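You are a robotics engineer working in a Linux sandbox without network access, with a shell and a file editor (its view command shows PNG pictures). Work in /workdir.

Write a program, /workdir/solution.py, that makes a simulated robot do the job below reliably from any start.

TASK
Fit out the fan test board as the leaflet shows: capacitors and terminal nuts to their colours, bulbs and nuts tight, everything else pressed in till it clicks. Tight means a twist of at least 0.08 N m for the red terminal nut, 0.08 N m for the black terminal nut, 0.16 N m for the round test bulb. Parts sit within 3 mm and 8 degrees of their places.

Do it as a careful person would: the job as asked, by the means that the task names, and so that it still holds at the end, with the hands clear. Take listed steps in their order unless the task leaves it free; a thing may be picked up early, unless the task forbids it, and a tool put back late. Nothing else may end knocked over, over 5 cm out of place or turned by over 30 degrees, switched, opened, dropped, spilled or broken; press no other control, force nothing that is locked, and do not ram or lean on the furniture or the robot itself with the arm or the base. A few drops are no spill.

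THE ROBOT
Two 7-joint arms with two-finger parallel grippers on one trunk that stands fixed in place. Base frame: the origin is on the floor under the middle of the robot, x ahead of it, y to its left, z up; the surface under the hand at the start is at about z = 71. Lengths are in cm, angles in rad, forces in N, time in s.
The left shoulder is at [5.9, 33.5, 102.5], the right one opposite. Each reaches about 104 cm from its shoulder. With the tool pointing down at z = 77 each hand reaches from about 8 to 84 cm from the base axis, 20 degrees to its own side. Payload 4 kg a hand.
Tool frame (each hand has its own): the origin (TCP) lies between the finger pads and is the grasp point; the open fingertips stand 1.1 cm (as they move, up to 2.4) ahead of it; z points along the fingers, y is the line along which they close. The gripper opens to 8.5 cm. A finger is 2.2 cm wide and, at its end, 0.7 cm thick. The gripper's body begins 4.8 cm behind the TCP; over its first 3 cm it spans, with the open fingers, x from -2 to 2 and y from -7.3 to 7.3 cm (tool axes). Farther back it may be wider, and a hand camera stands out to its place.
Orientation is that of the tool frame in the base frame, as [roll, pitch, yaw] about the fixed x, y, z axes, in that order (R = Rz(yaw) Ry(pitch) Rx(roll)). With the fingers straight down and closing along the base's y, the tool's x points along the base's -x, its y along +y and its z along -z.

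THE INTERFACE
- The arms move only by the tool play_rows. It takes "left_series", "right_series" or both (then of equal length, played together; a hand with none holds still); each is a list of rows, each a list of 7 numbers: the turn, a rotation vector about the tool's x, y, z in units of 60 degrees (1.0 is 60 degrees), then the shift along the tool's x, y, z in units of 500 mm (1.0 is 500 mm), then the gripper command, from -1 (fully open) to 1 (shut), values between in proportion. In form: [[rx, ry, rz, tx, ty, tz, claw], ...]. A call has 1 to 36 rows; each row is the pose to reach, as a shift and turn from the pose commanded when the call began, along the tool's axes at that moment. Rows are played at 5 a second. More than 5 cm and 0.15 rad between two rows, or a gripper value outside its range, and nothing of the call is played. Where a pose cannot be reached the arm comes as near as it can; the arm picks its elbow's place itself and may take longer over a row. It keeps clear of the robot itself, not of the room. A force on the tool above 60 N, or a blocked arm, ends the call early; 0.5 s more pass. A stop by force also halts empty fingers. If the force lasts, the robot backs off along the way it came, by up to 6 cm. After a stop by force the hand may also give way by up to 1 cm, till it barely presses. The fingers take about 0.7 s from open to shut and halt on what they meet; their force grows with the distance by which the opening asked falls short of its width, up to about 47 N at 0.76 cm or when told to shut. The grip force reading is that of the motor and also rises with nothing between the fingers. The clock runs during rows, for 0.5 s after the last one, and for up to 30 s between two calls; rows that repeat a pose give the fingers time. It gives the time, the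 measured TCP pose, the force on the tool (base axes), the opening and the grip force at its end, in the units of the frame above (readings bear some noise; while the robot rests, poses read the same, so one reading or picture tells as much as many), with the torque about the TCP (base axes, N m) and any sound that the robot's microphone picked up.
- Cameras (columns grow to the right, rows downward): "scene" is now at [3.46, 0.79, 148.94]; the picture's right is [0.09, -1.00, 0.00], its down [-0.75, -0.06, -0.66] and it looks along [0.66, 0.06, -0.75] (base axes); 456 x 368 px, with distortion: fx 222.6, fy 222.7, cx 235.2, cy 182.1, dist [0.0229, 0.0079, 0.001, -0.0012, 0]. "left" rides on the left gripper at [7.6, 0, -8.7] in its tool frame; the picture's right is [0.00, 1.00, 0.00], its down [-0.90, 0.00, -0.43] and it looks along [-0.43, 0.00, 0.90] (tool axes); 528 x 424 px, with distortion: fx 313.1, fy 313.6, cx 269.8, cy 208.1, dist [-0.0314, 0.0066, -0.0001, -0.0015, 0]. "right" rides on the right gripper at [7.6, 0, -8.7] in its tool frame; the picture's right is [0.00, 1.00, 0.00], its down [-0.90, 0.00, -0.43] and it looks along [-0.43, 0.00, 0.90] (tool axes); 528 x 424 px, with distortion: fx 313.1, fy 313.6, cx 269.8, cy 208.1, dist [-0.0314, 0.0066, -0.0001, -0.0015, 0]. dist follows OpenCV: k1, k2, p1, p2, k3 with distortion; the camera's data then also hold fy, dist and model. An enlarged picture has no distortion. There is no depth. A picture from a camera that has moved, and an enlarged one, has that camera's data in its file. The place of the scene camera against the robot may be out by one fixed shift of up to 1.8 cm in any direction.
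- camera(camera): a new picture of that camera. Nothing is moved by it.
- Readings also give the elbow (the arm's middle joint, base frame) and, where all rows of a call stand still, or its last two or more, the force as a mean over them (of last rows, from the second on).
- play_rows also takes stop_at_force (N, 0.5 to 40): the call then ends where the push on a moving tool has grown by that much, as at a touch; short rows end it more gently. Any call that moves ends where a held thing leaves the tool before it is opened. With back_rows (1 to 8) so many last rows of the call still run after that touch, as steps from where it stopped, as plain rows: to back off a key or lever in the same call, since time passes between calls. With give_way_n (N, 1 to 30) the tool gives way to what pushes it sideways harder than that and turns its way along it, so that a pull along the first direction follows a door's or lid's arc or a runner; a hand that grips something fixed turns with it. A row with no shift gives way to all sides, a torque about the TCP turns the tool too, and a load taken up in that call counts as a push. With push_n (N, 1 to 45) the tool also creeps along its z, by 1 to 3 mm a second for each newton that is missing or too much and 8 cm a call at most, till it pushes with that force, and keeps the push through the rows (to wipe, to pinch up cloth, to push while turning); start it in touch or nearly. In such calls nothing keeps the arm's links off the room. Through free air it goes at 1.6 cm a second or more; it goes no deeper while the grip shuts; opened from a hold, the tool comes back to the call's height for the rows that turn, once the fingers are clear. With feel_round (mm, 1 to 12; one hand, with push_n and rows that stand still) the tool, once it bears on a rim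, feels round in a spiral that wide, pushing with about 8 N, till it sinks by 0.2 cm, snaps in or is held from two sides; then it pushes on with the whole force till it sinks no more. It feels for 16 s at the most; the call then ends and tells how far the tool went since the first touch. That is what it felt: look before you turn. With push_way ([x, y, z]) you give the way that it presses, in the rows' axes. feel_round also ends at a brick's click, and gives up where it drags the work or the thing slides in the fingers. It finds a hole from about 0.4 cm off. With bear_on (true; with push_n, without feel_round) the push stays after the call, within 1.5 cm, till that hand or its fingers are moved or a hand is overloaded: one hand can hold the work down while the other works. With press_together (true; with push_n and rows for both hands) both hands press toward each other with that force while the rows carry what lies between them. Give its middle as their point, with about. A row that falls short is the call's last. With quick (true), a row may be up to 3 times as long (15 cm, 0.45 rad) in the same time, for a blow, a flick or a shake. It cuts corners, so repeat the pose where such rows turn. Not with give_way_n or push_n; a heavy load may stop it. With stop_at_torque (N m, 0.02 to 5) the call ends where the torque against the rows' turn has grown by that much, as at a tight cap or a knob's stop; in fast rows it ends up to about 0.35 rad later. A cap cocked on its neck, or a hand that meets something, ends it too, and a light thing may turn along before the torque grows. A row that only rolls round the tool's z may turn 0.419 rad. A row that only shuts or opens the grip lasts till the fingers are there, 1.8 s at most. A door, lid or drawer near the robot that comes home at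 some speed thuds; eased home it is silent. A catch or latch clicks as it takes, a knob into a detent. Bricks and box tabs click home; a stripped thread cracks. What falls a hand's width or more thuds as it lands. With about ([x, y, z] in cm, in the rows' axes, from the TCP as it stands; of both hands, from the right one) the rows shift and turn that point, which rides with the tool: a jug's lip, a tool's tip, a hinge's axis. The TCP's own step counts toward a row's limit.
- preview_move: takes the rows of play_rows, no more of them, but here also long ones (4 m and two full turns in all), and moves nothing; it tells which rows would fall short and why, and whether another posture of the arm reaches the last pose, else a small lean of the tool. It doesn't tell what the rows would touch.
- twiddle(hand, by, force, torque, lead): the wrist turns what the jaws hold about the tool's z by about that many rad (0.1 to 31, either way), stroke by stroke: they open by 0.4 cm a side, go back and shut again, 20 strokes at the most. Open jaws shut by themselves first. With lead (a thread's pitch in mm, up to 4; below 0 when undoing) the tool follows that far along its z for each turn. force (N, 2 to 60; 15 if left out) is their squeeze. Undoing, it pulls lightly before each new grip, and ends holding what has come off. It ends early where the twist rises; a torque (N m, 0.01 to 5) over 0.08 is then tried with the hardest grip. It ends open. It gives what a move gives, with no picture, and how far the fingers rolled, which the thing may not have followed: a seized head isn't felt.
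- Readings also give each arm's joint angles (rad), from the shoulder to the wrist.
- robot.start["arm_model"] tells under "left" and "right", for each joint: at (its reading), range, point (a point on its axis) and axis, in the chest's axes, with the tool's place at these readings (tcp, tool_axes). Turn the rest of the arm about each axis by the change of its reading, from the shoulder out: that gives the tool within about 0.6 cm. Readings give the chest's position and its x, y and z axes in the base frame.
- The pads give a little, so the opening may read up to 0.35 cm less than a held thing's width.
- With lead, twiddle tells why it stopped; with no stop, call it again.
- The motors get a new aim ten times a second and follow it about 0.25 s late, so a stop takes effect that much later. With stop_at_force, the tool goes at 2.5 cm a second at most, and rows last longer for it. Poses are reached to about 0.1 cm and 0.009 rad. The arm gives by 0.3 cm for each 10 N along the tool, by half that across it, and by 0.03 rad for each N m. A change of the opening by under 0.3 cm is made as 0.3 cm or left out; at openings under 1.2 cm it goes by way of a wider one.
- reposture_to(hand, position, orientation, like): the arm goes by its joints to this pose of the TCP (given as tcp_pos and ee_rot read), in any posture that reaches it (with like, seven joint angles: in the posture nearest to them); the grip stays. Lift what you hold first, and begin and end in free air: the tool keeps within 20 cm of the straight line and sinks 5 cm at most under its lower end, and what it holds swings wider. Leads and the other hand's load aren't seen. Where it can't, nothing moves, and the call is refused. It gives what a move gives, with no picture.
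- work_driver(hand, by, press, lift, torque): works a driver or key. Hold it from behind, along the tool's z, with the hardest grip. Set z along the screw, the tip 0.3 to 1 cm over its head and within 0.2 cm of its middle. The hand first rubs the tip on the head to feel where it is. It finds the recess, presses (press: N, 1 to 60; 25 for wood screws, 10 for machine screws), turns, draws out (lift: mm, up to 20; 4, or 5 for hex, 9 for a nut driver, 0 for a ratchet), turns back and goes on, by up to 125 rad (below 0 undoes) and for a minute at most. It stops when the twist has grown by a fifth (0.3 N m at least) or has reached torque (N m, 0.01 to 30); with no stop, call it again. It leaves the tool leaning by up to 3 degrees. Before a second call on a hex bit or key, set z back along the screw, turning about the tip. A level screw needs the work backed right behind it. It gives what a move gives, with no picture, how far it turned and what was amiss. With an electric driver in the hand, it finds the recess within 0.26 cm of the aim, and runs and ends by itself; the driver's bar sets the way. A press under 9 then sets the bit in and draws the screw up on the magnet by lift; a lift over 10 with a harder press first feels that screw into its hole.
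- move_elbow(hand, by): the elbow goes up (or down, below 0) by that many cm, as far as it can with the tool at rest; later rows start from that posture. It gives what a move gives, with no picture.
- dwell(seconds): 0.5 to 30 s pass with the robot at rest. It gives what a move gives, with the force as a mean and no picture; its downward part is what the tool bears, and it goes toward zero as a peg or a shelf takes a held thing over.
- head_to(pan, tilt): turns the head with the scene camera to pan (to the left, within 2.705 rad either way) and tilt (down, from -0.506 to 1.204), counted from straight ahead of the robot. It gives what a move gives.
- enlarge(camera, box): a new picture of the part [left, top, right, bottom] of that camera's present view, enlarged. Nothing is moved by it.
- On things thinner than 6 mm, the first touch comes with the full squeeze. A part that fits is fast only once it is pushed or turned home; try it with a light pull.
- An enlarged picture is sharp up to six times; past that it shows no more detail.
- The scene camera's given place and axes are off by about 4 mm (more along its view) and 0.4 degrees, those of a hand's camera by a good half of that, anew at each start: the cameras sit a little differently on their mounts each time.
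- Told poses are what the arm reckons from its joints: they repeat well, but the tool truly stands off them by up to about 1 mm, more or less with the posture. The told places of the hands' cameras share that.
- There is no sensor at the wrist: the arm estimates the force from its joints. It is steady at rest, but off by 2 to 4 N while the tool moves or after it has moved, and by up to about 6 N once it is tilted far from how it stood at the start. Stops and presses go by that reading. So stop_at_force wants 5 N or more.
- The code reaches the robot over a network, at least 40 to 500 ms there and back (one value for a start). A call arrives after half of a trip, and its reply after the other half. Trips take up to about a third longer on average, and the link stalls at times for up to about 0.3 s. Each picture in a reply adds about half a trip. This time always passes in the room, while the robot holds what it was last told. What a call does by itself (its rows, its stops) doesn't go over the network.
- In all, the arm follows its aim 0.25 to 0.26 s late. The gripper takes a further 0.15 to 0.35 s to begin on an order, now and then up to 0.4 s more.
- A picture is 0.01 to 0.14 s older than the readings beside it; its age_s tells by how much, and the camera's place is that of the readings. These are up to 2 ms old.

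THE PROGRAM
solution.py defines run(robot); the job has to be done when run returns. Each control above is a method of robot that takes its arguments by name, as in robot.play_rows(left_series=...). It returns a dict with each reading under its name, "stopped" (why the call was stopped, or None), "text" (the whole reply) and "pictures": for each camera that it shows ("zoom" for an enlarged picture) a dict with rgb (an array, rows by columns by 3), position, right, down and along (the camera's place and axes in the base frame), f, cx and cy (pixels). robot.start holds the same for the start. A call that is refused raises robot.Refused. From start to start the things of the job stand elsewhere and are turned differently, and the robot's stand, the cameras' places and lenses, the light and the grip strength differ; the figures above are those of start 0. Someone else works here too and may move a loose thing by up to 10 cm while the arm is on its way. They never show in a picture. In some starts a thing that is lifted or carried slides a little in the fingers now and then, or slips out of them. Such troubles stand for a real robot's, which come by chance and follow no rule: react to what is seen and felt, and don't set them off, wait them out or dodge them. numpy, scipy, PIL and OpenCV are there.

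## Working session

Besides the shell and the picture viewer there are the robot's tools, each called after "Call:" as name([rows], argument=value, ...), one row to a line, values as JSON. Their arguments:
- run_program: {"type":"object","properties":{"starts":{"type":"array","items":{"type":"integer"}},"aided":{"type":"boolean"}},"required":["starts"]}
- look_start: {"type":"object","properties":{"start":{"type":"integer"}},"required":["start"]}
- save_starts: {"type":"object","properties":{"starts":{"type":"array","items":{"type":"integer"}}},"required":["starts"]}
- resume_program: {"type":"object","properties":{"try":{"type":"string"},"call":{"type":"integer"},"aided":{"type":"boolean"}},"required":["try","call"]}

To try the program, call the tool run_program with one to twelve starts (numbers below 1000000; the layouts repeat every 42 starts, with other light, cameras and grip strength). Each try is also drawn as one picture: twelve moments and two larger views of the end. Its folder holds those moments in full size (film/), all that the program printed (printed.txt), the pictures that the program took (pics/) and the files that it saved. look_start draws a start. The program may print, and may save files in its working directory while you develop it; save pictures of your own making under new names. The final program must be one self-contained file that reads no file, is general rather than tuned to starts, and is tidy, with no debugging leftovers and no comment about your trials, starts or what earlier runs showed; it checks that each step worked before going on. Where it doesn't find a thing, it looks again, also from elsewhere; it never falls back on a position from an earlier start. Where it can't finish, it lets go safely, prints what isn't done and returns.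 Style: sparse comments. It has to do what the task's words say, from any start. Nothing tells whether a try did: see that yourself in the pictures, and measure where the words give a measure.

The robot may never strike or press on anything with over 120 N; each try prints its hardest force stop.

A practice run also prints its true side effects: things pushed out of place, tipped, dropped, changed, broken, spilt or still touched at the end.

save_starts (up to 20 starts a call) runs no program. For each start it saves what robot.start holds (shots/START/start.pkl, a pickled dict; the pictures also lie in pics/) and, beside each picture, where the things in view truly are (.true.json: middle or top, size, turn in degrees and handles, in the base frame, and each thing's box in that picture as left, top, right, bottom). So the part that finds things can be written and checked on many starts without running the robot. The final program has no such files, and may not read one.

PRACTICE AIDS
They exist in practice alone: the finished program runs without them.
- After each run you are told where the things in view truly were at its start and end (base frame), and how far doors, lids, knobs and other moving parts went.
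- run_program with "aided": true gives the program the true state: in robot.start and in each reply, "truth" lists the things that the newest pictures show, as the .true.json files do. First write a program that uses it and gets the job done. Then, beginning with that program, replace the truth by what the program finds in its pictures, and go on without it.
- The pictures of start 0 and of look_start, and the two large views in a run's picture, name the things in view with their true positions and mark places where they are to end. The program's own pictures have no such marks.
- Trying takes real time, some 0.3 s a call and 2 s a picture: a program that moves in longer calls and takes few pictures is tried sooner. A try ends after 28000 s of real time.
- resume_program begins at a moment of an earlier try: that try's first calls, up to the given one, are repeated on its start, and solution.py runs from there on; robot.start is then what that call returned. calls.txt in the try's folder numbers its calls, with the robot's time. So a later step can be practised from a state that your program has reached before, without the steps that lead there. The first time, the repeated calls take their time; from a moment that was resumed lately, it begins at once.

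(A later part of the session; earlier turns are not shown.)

```bash
cd /workdir; ls; wc -l dev/*.py solution.py; ls runs | tail -30
```

```text
__pycache__
data
dev
pics
runs
shots
solution.py
start0
tmp
   277 dev/a_geom.py
   169 dev/b_models.py
   302 dev/c_vision.py
   246 dev/d_arm.py
     7 dev/ds.py
   177 dev/e_bench.py
   461 dev/f_plan.py
   582 dev/g_job.py
    38 dev/lib.py
    84 dev/measure.py
    47 dev/mini.py
    15 dev/mk.py
    14 dev/mont.py
    18 dev/off.py
    13 dev/ortho.py
    68 dev/z_debug.py
    10 dev/zm.py
  2283 solution.py
  4811 total
013_start0
013_start1
013_start2
013_start3
013_start4
013_start5
013_start6
013_start7
013_start8
013_start9
014_start10
014_start11
014_start12
014_start13
014_start14
014_start15
014_start16
014_start17
014_start18
014_start19
015_start0
015_start11
015_start14
015_start19
015_start2
015_start8
015_start9
016_start14
017_start14
017_start9
```

```bash
cd /workdir; cat dev/g_job.py
```

```text
# ---------------------------------------------------------------- the job

# Per side, from the board's middle: where the camera stands, what it looks at, and how the hand is turned.
SURVEY = {"right": [((-20, -30, 32), (-9, -30), 0), ((-4, -42, 32), (-7, -32), 0), ((3, -40, 32), (11, -32), 0),
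                    ((-8, -32, 32), (11, -30), 0), ((1, -20, 32), (10, -28), 0), ((1, -26, 32), (-7, -28), 0),
                    ((-12, -12, 32), (-11, -18), 0), ((-8, -8, 32), (0, 0), 70), ((-3, -2, 19), (-1, -6), 85),
                    ((-8, -2, 32), (0, 0), -70), ((-3, -8, 19), (-1, -4), -85)],
          "left": [((-20, 30, 32), (-9, 30), 0), ((-4, 42, 32), (-7, 32), 0), ((-4, 38, 32), (6, 32), 0),
                   ((2, 22, 32), (5, 30), 0), ((1, 26, 32), (-7, 28), 0), ((-10, 24, 32), (4, 30), 0),
                   ((-12, 12, 32), (-11, 18), 0), ((-8, 8, 32), (0, 0), -70), ((-3, -2, 19), (-1, 2), -85),
                   ((-8, 2, 32), (0, 0), 70), ((-3, 4, 19), (-1, 0), 85)]}
STOCK = {"right": list(KINDS)[:8], "left": list(KINDS)[8:]}


def squeeze(kind, width):
    """The opening to ask for: shut, but gentle on glass."""
    return width - 0.6 if kind.name == "bulb" and width > 4 else 0.0


def on_table(T):
    """The board's pose, level and standing on the table."""
    return pose(frame(EZ, T[:3, 1]), (*T[:2, 3], TABLE_HEIGHT + BOARD_HEIGHT))


def swivel(T, axis, by, sink=0.0, step=0.12):
    """Poses that turn the tool clockwise about an upright axis and lower it by sink."""
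    n, pivot = int(abs(by) / step) + 1, pose(None, axis)
    return [pivot @ pose(about(EZ, -by * k / n), -EZ * sink * k / n) @ inv(pivot) @ T for k in range(1, n + 1)]


class Fitter:
    def __init__(self, robot):
        readings = dict(robot.start)
        self.robot, self.jobs = robot, jobs()
        self.arms = [Arm(robot, side, readings) for side in ("left", "right")]
        self.bench = Bench([job.kind.name for job in self.jobs])

    def other(self, arm):
        return self.arms[self.arms[0] is arm]

    def go(self, arm, goal, relief, opening=None, needed=True):
        """Takes an arm to the goal, with the other one out of its way unless that holds a part."""
        if not self.other(arm).part:
            self.other(arm).park(relief)
        if opening is not None:
            arm.rise(relief)
            arm.opening = opening
        if not arm.travel(goal, relief) and needed:
            raise Setback(f"the {arm.side} arm does not reach its goal")

    def view_from(self, arm, eye, target, relief, roll=0):
        self.go(arm, arm.viewpoint(eye, target, relief, roll), relief, needed=False)
        return arm.view()

    # ------------------------------------------------------------ finding things

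    def find_board(self):
        """Finds the board roughly with the head's camera."""
        picture, (pan, tilt) = self.robot.start["pictures"]["scene"], self.robot.start["head pan, tilt"]
        best = 0, None
        for aside in (0, 0.3, -0.3, 0.6, -0.6):
            found = locate(BOARD, "plate", on_table(shift(62, 0)), [View(picture)], 24, 12)
            best = max(best, found, key=lambda f: f[0])
            note('board', found[0], found[1][:3, 3])  #D
            if best[0] > 0.15:
                break
            for arm in self.arms:
                arm.move(moved(arm.T, arm.rest[:3, 3] - arm.T[:3, 3]))
            self.robot.head_to(pan=pan + aside, tilt=tilt)
            picture = self.robot.camera(camera="scene")["pictures"]["scene"]
        if best[0] < 0.08:
            raise Setback("the board is not to be found")
        self.bench.board = self.bench.origin = on_table(best[1])

    def calibrate(self, arm, views):
        """Fits the board together with the error of the camera's mount, and takes the plate as a grey card."""
        before = views[0].T
        board = locate(BOARD, "plate", self.bench.board, [views[k] for k in (6, 7, 9)], 4, 6)[1]
        for spans in ((0.8, 0.6, 0.45, 0.3), (0.3, 0.2, 0.15, 0.1)):
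            board = fit(BOARD, on_table(board), views, spans, belief((1, 1, 0.02), (0.001, 0.001, 0.1)), every=2,
                        mount=belief(0.3, 0.004))
        arm.mount = arm.mount @ inv(before) @ views[0].T
        plate = apply(board, BOARD.skin[BOARD.skin[:, 6] == COLOURS.index("plate"), :3])
        light = np.log(np.vstack([v.colours(plate[v.clear(plate, [])]) for v in views]) + 1)
        arm.balance = np.exp((-0.045, 0, 0.043) - np.median(light - light.mean(1, keepdims=True), 0))
        for view in views:
            view.rgb *= np.float32(arm.balance)
        self.bench.board = self.bench.origin = on_table(board)
        note('calib', arm.side, (inv(before) @ views[0].T)[:3, 3], rotvec((inv(before) @ views[0].T)[:3, :3]) / DEG, board[:3, 3], eul(board), judge(BOARD, board, views))  #D

    def survey(self, arm):
        bench, relief = self.bench, Relief(self.bench)
        views = [self.view_from(arm, apply(bench.origin, np.array(eye)),
                                apply(bench.origin, np.array([*target, -BOARD_HEIGHT])), relief, roll)
                 for eye, target, roll in SURVEY[arm.side]]
        self.calibrate(arm, views)
        beside = bench.origin @ shift(-6.3, 30.5 * arm.link.side, MAT_HEIGHT - BOARD_HEIGHT)
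        bench.mats[arm.side] = locate(MATS[arm.side], "mat", beside, views[:6], 6, 12, [(BOARD, bench.board)])[1]
        bench.sort_out(views, bench.origin[:3, 3] + (0, 24 * arm.link.side, 0), 26, STOCK[arm.side], False)
        note('found', *[f'{p.kind.name[:5]}{p.centre.round(1)}{p.score:.2f}' if p.T is not None else p.kind.name + ' MISSING' for p in bench.parts if p.kind.name in STOCK[arm.side]])  #D
        snap('survey', views[:7], bench.things())  #D

    def take_stock(self):
        if restore(self): return  #D
        self.find_board()
        for arm in reversed(self.arms):
            self.survey(arm)

    def inspect(self, spot, radius):
        """Looks at a patch of the bench from four sides and brings what is known of it up to date."""
        bench, relief = self.bench, Relief(self.bench)
        spot = np.array([*spot[:2], bench.table])
        arm = self.arms[int(spot[1] < 0)]
        arm.rise(relief)
        arm.opening = 8.5
        views = [self.view_from(arm, spot + (x, y, 22 + radius), spot, relief)
                 for x, y in ((-13, 0), (-3, -10), (4, 0), (-3, 10))]
        bench.sort_out(views, spot, radius, KINDS, True)
        note('inspect', spot, 'missing', [p.kind.name for p in bench.parts if p.T is None and p.bay is None])  #D
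        snap('inspect', views, bench.things())  #D

    def seek(self, part):
        """Looks for a missing part all over the bench, first where it is likeliest."""
        near = part.last_seen
        if near is None:
            near = apply(self.bench.origin, np.array([0, 28 if part.kind.name in STOCK["left"] else -28, 0]))
        spots = [apply(self.bench.origin, np.array([x, y, 0])) for x in (-11, 7) for y in (-38, -19, 0, 19, 38)]
        for spot in sorted(spots, key=lambda s: np.linalg.norm(s - near)):
            self.inspect(spot, 13)
            if any(p.kind is part.kind for p in self.bench.loose()):
                return
        raise Missing(f"no {part.kind.name} is to be found")

    def check_grasp(self, arm, margin=1.3):
        """Measures how the part sits in the fingers; tells whether that is much as it was taken to be."""
        kind, others, believed = arm.part.kind, self.bench.things(), arm.load
        view = arm.view(apply(believed, kind.shape.middle), kind.shape.reach + 0.7)
        T = fit_held(kind, believed, arm.T, arm.width, view, others, margin)
        score = judge(kind.shape, T, [view], others, kind.colour)
        note('  in hand', score, RATIO[0], (apply(T, kind.shape.middle) - apply(believed, kind.shape.middle)) @ arm.T[:3, :3], (rotvec(T[:3, :3] @ believed[:3, :3].T) @ arm.T[:3, :3] / DEG).round(1))  #D
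        snap('hand', [view], [(kind.shape, T)], others)  #D
        if score < 0.12:
            return True
        arm.grasp = Grasps(inv(T) @ arm.T, arm.grasp.width, arm.grasp.flaw)
        return np.all(np.less(kind.differ(believed, T), (0.3, 0.1)))

    def check_board(self, arm, job, radius):
        """Measures where the board is, around the job's place and as this camera sees it."""
        bench = self.bench
        held = [(arm.part.shape, arm.load)] if arm.part else []
        view = arm.view(apply(bench.board @ job.seat, job.depth * EZ), radius, held)
        others = bench.things()[1:]
        board = fit(BOARD, on_table(bench.board), [view], (0.7, 0.5, 0.35) * (radius > 5) + CLOSE_UP,
                    belief((1, 1, 0.04), (0.002, 0.002, 0.02)), others, play=0.005)
        score = judge(BOARD, board, [view], others)
        note('  board', score, (board @ job.seat - bench.board @ job.seat)[:3, 3], eul(board)[2])  #D
        snap('board', [view], [(BOARD, board), *held], others)  #D
        if score > 0.15:
            bench.board = board
        elif radius > 5:
            self.find_board_again(arm)

    def find_board_again(self, arm):
        bench, relief, before = self.bench, Relief(self.bench), self.bench.board
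        views = [self.view_from(arm, before[:3, 3] + (-8, y, 36), before[:3, 3], relief) for y in (-6, 6)]
        score, board = locate(BOARD, "plate", on_table(before), views, 13, 30, bench.things()[1:])
        note('  board again', score, board[:3, 3], eul(board))  #D
        if score > 0.15:
            bench.board = on_table(board)
        raise Setback("the board was not where it had been")

    def check_seat(self, arm, job):
        """Makes sure that a part left in its place stands there; gives how far it is from home."""
        bench, kind, part = self.bench, job.kind, job.part
        self.check_board(arm, job, 8)
        home, others = bench.board @ job.seat, bench.things(part)
        view = arm.view(apply(home, kind.shape.middle), kind.shape.reach + 1.5)
        T = max((fit(kind.shape, moved(home, z * EZ), [view], (0.3,) + CLOSE_UP, belief((0.04, 0.04, 0.5), 0.02), others,
                     play=0.005) for z in np.arange(0, job.depth + 0.1, 0.4)), key=lambda T: merit(kind, T, view, others))
        score = judge(kind.shape, T, [view], others, kind.colour)
        note('  STANDS', kind.name, score, (inv(home) @ T)[:3, 3], eul(T))  #D
        snap('stands', [view], [(kind.shape, T)], others)  #D
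        if score < 0.1:
            part.T, job.part = T, None
            part.lose()
            raise Setback(f"the {kind.name} is not in its place")
        return float(np.clip((inv(home) @ T)[2, 3], 0, job.depth))

    # ------------------------------------------------------------ moving parts

    def shut(self, arm, part, grasp):
        """Closes the fingers on a part; tells whether they found its width."""
        arm.grip(squeeze(part.kind, grasp.width))
        if not -0.4 < arm.width - grasp.width < 0.3:
            note('  BAD WIDTH', arm.width, grasp.width)  #D
            arm.grip(max(arm.width, grasp.width) + 0.6)
            part.bad_holds.append(grasp)
            return False
        arm.part, arm.grasp, arm.planned, part.held = part, grasp, grasp, True
        return True

    def let_go(self, arm, slack=0.4):
        arm.part = None
        arm.grip(arm.width + 2 * slack)

    def draw_out(self, arm):
        arm.move(moved(arm.T, 2.2 * straight_up(arm.T)), 0.6)

    def reach_down(self, arm, goal, relief):
        """Brings the open fingers down round a part; tells whether nothing was in their way."""
        near = moved(goal, 1.8 * straight_up(goal))
        self.go(arm, moved(near, EZ * max(0.8, relief.lift(near, arm.cloud(), 0.7))), relief)
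        return arm.creep(near) and arm.creep(goal, 0.3)

    def pick(self, part, step):
        """Takes a part, unless a close look shows it so far off that the step has to be planned anew."""
        arm, kind, relief, others = step.arm, part.kind, Relief(self.bench), self.bench.things(part)
        opening, watch = step.grasp.width + 2 * step.slack, step.T @ step.grasp.G @ shift(z=-5.5)
        self.go(arm, moved(watch, EZ * relief.lift(watch, hand_cloud(float(step.grasp.width), 0.5))), relief, opening)
        view = arm.view(part.centre, kind.shape.reach + 2)
        T = fit(kind.shape, step.T, [view], (0.45, 0.35, 0.3) + CLOSE_UP, belief((0.5, 0.5, 0.07), (0.07, 0.07, 0.3)),
                others, play=0.005)
        T = right_way_round(kind, T, view, others)
        note('  sees', judge(kind.shape, T, [view], others, kind.colour), np.round(kind.differ(step.T, T), 2))  #D
        snap('pick', [view], [(kind.shape, T)], others)  #D
        if judge(kind.shape, T, [view], others, kind.colour) < max(0.1, DOUBTFUL / (1 + part.setbacks)):
            part.lose()
            raise Setback(f"the {kind.name} is not where it was")
        part.T = T
        if np.any(np.greater(kind.differ(step.T, T), np.array([0.35, 0.12]) * (0.3 + 1.4 * step.slack))):
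            return
        if not (self.reach_down(arm, T @ step.grasp.G, relief) and self.shut(arm, part, step.grasp)):
            self.draw_out(arm)
            part.bad_holds.append(step.grasp)
            part.lose()
            raise Setback(f"the fingers missed the {kind.name}")
        arm.grasp = Grasps(step.grasp.G @ shift(*(inv(T @ step.grasp.G) @ arm.T)[:3, 3] * (1, 0, 1)),
                           step.grasp.width, step.grasp.flaw)
        self.draw_out(arm)
        arm.rise(Relief(self.bench))
        self.check_grasp(arm)

    def hand_over(self, giver, step, planner):
        taker, part, relief = step.arm, giver.part, planner.relief
        spot = planner.meeting(giver, giver.grasp, taker, step.grasp)
        if spot is None:
            part.bad_holds.append(step.grasp)
            raise Setback("the hands cannot meet")
        self.go(giver, spot @ giver.grasp.G, relief)
        if not self.check_grasp(giver):
            return
        self.go(taker, giver.load @ step.grasp.G @ shift(z=-13), relief, step.grasp.width + 0.9)
        taker.move(giver.load @ step.grasp.G @ shift(z=-5), 2, stop_at_force=10)
        view = taker.view(apply(giver.load, part.shape.middle), part.shape.reach + 1.5, [giver.blind])
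        T = fit(part.shape, giver.load, [view], (0.3,) + CLOSE_UP, belief((0.15, 0.15, 0.07), 0.015, view.T[:3, :3]),
                play=0.005)
        note('  taker sees', judge(part.shape, T, [view], (), part.kind.colour), (apply(T, part.shape.middle) - apply(giver.load, part.shape.middle)) @ taker.T[:3, :3])  #D
        snap('taker', [view], [(part.shape, T)])  #D
        goal = (T if judge(part.shape, T, [view], (), part.kind.colour) > 0.2 else giver.load) @ step.grasp.G
        if not (taker.creep(goal @ shift(z=-2)) and taker.creep(goal, 0.3) and self.shut(taker, part, step.grasp)):
            taker.move(goal @ shift(z=-12), 1.5)
            taker.park(relief)
            part.bad_holds.append(step.grasp)
            raise Setback(f"the {taker.side} hand missed the {part.kind.name}")
< truncated lines 267-276 >
..., 0.5 * EZ)):
            arm.creep(moved(step.T @ arm.grasp.G, -0.6 * EZ), 0.12, 6)
        part.T, part.held = moved(arm.load, EZ * (step.T - arm.load)[2, 3]), False
        self.let_go(arm, 0.5)
        self.draw_out(arm)

    def put_aside(self, arm):
        """Puts the held part down out of the way: in a proper rest if it can, else just as it hangs."""
        part = arm.part
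        planner = Planner(self.arms, self.bench, part, None)
        step = planner.aside(arm, arm.grasp)
        plan_note(None, step)  #D
        if step.action:
            return self.set_down(arm, step, planner.relief)
        goal = pose(FINGERS_DOWN, planner.clearing)
        self.go(arm, moved(goal, EZ * planner.relief.lift(goal, arm.cloud())), planner.relief)
        arm.creep(goal, 0.2, 6)
        part.T = arm.load
        part.lose()
        self.let_go(arm, 0.8)
        self.draw_out(arm)

    def nudge(self, part, planner):
        arm, start, way = planner.nudge()
        if arm is None:
            raise Setback(f"there is no way to take the {part.kind.name}")
        note(' > nudge', arm.side, start[:3, 3], way)  #D
        relief = Relief(self.bench)
        self.go(arm, moved(start, EZ * relief.lift(start, hand_cloud(0, 0.0))), relief, 0.0)
        if arm.creep(start, 0.3):
            arm.creep(moved(start, way), 0.2, 10)
            arm.move(moved(arm.T, -0.4 * unit(way)))
        part.T = moved(part.T, way)
        part.lose()

    # ------------------------------------------------------------ fitting parts

    def height(self, arm, job):
        """How far the held part's foot is above the rim of its place."""
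        return (inv(self.bench.board @ job.seat) @ arm.load)[2, 3] - job.depth

    def insert(self, arm, job, step, relief):
        """Starts the held part into its place; tells whether it stayed in the fingers as planned."""
        bench, seat = self.bench, inv(self.bench.board) @ step.T

        def over(height):
            return bench.board @ shift(z=job.depth + height) @ seat @ arm.grasp.G

        self.go(arm, over(2.5 + relief.lift(over(2.5), arm.cloud(), 0.7)), relief)
        if not self.check_grasp(arm):
            return False
        self.check_board(arm, job, 8)
        for attempt in range(3):
            if not arm.creep(over(0.8)):
                break
            if not self.check_grasp(arm, 1.03 if attempt else 1.3):
                arm.rise(relief)
                return False
            self.check_board(arm, job, 4.5)
            arm.move(over(0.45))
            arm.move(over(0.25))
            note('  aim', (arm.T - over(0.25))[:3, 3], gap(arm.T, over(0.25))[1] / DEG)  #D
            arm.creep(over(-job.depth - 0.2), 0.12)
            note('  TOUCH', job.kind.name, self.height(arm, job), 'of', job.depth, (arm.T - over(0))[:2, 3])  #D
            if self.height(arm, job) > -job.entry:
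                arm.push(10, [arm.T] * 5, feel_round=3 + attempt)
                arm.ease()
                note('  FELT', self.height(arm, job), (arm.T - over(0))[:2, 3])  #D
            if self.height(arm, job) < -job.entry:
                return True
            arm.move(moved(arm.T, 0.5 * EZ))
        raise Setback(f"the {job.kind.name} does not go in")

    def leave_in_place(self, arm, job):
        job.part = arm.part
        job.part.held, job.part.bay = False, job.seat
        self.let_go(arm, 0.35)
        self.draw_out(arm)

    def press_in(self, arm, job):
        """Presses the held part home as hard as the grip bears."""
        if not arm.clicked:
            arm.push(26, [arm.T] * 8)
            note('  PUSHED', job.kind.name, (inv(self.bench.board @ job.seat) @ arm.load)[:3, 3], arm.clicked)  #D
            arm.ease()
        if not arm.clicked:
            self.check_grasp(arm)
            if self.height(arm, job) > -job.entry or angle(arm.load[:3, 2], EZ) > 10 * DEG:
                raise Setback(f"the {job.kind.name} slid in the fingers")
        job.done = arm.clicked
        self.leave_in_place(arm, job)

    def thumb(self, job):
        """Presses on the part's top with shut fingers till it clicks."""
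        bench, shape = self.bench, job.kind.shape
        tilts = np.array([0, 15, -15, 30, -30])
        R = about(EY, tilts * DEG) @ FINGERS_DOWN
        edge = np.stack([0.9 * np.sign(-R[:, 2, 0].round(3)), 0 * tilts, fingertip(0) + 0 * tilts], 1)
        tips = Grasps(pose(R, shape.high[2] * EZ - np.einsum("nij,nj->ni", R, edge)), 0 * tilts, 0 * tilts)
        relief, poses = Relief(bench, job.part), job.seat @ pose(yaws(30 if job.kind.round else 90))
        costs = np.array([hold_costs(arm, relief, bench.board @ poses, tips, 47, 2.0, (0.0,))[0] for arm in self.arms])
        costs += [[[0.003 * gap(arm.T, bench.board @ job.seat)[0] + 0.1 * gap(arm.T, bench.board @ T @ tips.G[0])[1]]
                   for T in poses] for arm in self.arms]
        if not np.isfinite(costs.min()):
            raise Setback(f"no finger reaches the {job.kind.name}")
        side, turned, k = np.unravel_index(costs.argmin(), costs.shape)
        arm, home = self.arms[side], poses[turned] @ tips.G[k]
        self.go(arm, bench.board @ shift(z=job.depth + 4) @ home, Relief(bench), 4.0)
        proud = self.check_seat(arm, job)
        arm.opening, arm.clicked = 0.0, False
        arm.creep(bench.board @ shift(z=proud + 0.6) @ home)
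        arm.creep(bench.board @ shift(z=-0.5) @ home, 0.2)
        for force in (35, 45):
            if not arm.clicked:
                arm.push(force, [arm.T] * 8)
                note('  THUMB', job.kind.name, arm.side, tilts[k], force, (inv(bench.board) @ arm.T - home)[:3, 3], arm.clicked, arm.reading('contact_force'))  #D
        arm.ease()
        arm.opening = 0.0
        arm.move(bench.board @ shift(z=job.depth + 4) @ home, 1.5)
        if not arm.clicked:
            arm.grip(4.0)
            if self.check_seat(arm, job) > 0.12:
                raise Setback(f"the {job.kind.name} does not click")
        job.done = True

    def catch_thread(self, arm, job, relief):
        """Turns the held part under light pressure till a light pull no longer lifts it."""
        for _ in range(3):
            start = arm.T
            ahead = np.array(swivel(start, arm.load[:3, 3], 2.2))
            free = np.isfinite(relief.crowding(ahead, hand_cloud(float(arm.grasp.width), 0.35)))
            ahead = list(ahead[:max(4, np.argmin([*(free & (arm.link.solve(ahead)[1] < 0.9)), False]))])
            arm.push(7, ahead)
            arm.ease()
            low = arm.T[2, 3]
            arm.move(moved(arm.T, 0.5 * EZ), 0.15)
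            note('  THREAD', len(ahead) * 0.12, 'sank', start[2, 3] - low, 'rose', arm.T[2, 3] - low, arm.reading('contact_force'))  #D
            if arm.T[2, 3] - low < 0.2:
                arm.move(moved(arm.T, -0.4 * EZ), 0.2)
                return self.leave_in_place(arm, job)
            arm.move(moved(start, 0.3 * EZ))
            arm.creep(moved(start, -0.3 * EZ), 0.12)
        raise Setback(f"the thread of the {job.kind.name} does not catch")

    def take_to_turn(self, job, grasps, slack):
        """Puts open fingers round a threaded part; gives the arm, its grasp and how far a stroke may turn."""
        bench, relief = self.bench, Relief(self.bench, job.part)
        plans = [(*strokes(arm, relief, bench.board @ job.seat, grasps, slack), arm) for arm in self.arms]
        cost, grasp, first, last, arm = min(plans, key=lambda plan: plan[0] + 0.003 * gap(plan[4].T, bench.board)[0])
        if grasp is None:
            raise Setback(f"no hand can turn the {job.kind.name}")
        relief, hold = Relief(bench), job.seat @ pose(about(EZ, first)) @ grasp.G
        self.go(arm, bench.board @ shift(z=5) @ hold, relief, grasp.width + 2 * slack)
        proud = self.check_seat(arm, job)
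        note('  turn', arm.side, first, last, cost, round(angle(hold[:3, 2], -EZ) / DEG))  #D
        if not self.reach_down(arm, bench.board @ shift(z=proud) @ hold, relief):
            raise Setback(f"the fingers do not get round the {job.kind.name}")
        return arm, grasp, first - last

    def check_tight(self, arm, job, tight):
        """Lets go of a threaded part and makes sure that it has come tight all the way down."""
        arm.move(moved(arm.T, 5 * EZ), 1)
        if self.check_seat(arm, job) > 0.28 or not tight:
            raise Setback(f"the {job.kind.name} is not tight")
        job.done = True

    def tighten_nut(self, job):
        arm, _, _ = self.take_to_turn(job, centred(2.44, 1.55, [0]), 0.5)
        for _ in range(6):
            reply = arm.call("twiddle", hand=arm.side, by=20, lead=10 * job.pitch, torque=0.16)
            note('  TWIDDLE', reply['text'][:300].replace('\n', ' '), arm.T[2, 3])  #D
            tight = "torque asked" in reply["text"]
            if tight or reply["stopped"]:
                break
        arm.opening = arm.width
        self.check_tight(arm, job, tight)

    def tighten_bulb(self, job):
        arm, grasp, sweep = self.take_to_turn(job, centred(4.5, 5.35, [0, 15, -15, 30, -30, 45, -45]), 0.4)
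        axis, start, turned, stops = (self.bench.board @ job.seat)[:3, 3], arm.T, 0.0, 0
        while stops < 2 and turned < 30:
            arm.grip(squeeze(job.kind, grasp.width))
            before = arm.T
            why = arm.play(swivel(before, axis, sweep, sweep / (2 * np.pi) * job.pitch), stop_at_torque=0.35)
            done = (-rotvec(arm.T[:3, :3] @ before[:3, :3].T)[2] + 0.3) % (2 * np.pi) - 0.3
            turned, stops = turned + max(done, 0.5), stops + 1 if why and done < 0.6 else 0
            note('  STROKE', done, turned, arm.T[2, 3], arm.reading('moment'), arm.reading('contact_force'), arm.reading('grasp_force'))  #D
            arm.grip(grasp.width + 0.8)
            if stops < 2:
                arm.play(swivel(arm.T, axis, -done) + [moved(start, EZ * (arm.T - start)[2, 3])])
        self.check_tight(arm, job, stops >= 2)

    # ------------------------------------------------------------ the order of work

    def choose(self, job):
        """The part of the job's kind that is easiest to fit, and how to take it."""
        bench = self.bench
        for part in bench.parts:
            if part.T is None and part.astray:
                part.astray = False
                self.inspect(part.last_seen, 13)
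        if not any(p.kind is job.kind for p in bench.loose()):
            self.seek(next(p for p in bench.parts if p.kind is job.kind and p.bay is None))
        plans = [(p, Planner(self.arms, bench, p, job).from_rest(p.T)) for p in bench.loose() if p.kind is job.kind]
        return min(plans, key=lambda plan: plan[1].cost + plan[0].setbacks)

    def make_room(self, part, step, job):
        """For a part that is hard to take: what to move to a clearing first, if that is the better way."""
        shifted = Planner(self.arms, self.bench, part, job).to_clearing()
        ways = [(step.cost, part, step), (shifted.cost + 4.5, part, shifted)]
        for near in self.bench.loose():
            if near is not part and np.linalg.norm(near.centre - part.centre) < 8:
                shifted = Planner(self.arms, self.bench, near, job).to_clearing()
                freed = Planner(self.arms, self.bench, part, job, near).from_rest(part.T)
                ways.append((shifted.cost + freed.cost + 1.5, near, shifted))
        note('  ways', [(round(float(c), 1), p.kind.name) for c, p, _ in ways])  #D
        return min(ways, key=lambda way: way[0])[1:]

    def fetch(self, job):
        part, step = self.choose(job)
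        if step.cost > 6.5:
            part, step = self.make_room(part, step, job)
        plan_note(job, step)  #D
        if not step.action:
            return self.nudge(part, Planner(self.arms, self.bench, part, job))
        self.pick(part, step)
        if step.action == "shift" and part.held:
            self.put_aside(step.arm)

    def bring(self, job):
        """Takes a part of the job's kind to its place, a step at a time."""
        for _ in range(12):
            arm = next((arm for arm in self.arms if arm.part), None)
            if arm is None:
                self.fetch(job)
                continue
            planner = Planner(self.arms, self.bench, arm.part, job)
            step = planner.from_hand(arm) if arm.part.kind is job.kind else Step()
            plan_note(job, step)  #D
            arm.clicked = False
            if not step.action:
                arm.part.bad_holds.append(arm.grasp)
                self.put_aside(arm)
            elif step.action == "hand over":
                self.hand_over(arm, step, planner)
            elif step.action == "set down":
                self.set_down(arm, step, planner.relief)
            elif self.insert(arm, job, step, planner.relief):
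                return self.catch_thread(arm, job, planner.relief) if job.pitch else self.press_in(arm, job)
        raise Setback(f"the {job.kind.name} does not get to its place")

    def recover(self, job, afresh):
        """Gives up a part that has slipped out and gets the hands clear; afresh also puts a held part down."""
        for arm in self.arms:
            part, arm.part = arm.part, None
            if part:
                arm.grip(arm.opening)
                foot = (inv(self.bench.board @ job.seat) @ arm.load)[:3, 3]
                if arm.pinches:
                    arm.part = part
                elif part.kind is job.kind and np.hypot(*foot[:2]) < 0.6 and foot[2] < job.depth + 1:
                    job.part, part.bay, part.held = part, job.seat, False
                else:
                    part.T = arm.load
                    part.lose()
            arm.rise(Relief(self.bench))
        for arm in self.arms:
            if arm.part and afresh:
                part = arm.part
                part.bad_holds.append(arm.grasp)
                self.put_aside(arm)
                if part.T is not None:
                    part.lose()

    def work(self, job):
        checkpoint(self, job)  #D
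        finish = {"nut": self.tighten_nut, "bulb": self.tighten_bulb}.get(job.kind.family, self.thumb)
        for attempt in range(8):
            try:
                if job.part is None:
                    self.bring(job)
                if not job.done:
                    finish(job)
                return
            except Missing as setback:
                return print(setback)
            except Setback as setback:
                note('SETBACK', setback)  #D
                with contextlib.suppress(Setback):
                    self.recover(job, attempt % 2 == 1)

    def run(self):
        self.take_stock()
        for job in self.jobs:
            if skip(job): continue  #D
            self.work(job)
        checkpoint(self, None)  #D
        for arm in self.arms:
            arm.park(Relief(self.bench))
        for job in self.jobs:
            if not job.done:
                print("Not done:", job)


def run(robot):
    begin(robot)  #D
    Fitter(robot).run()
```

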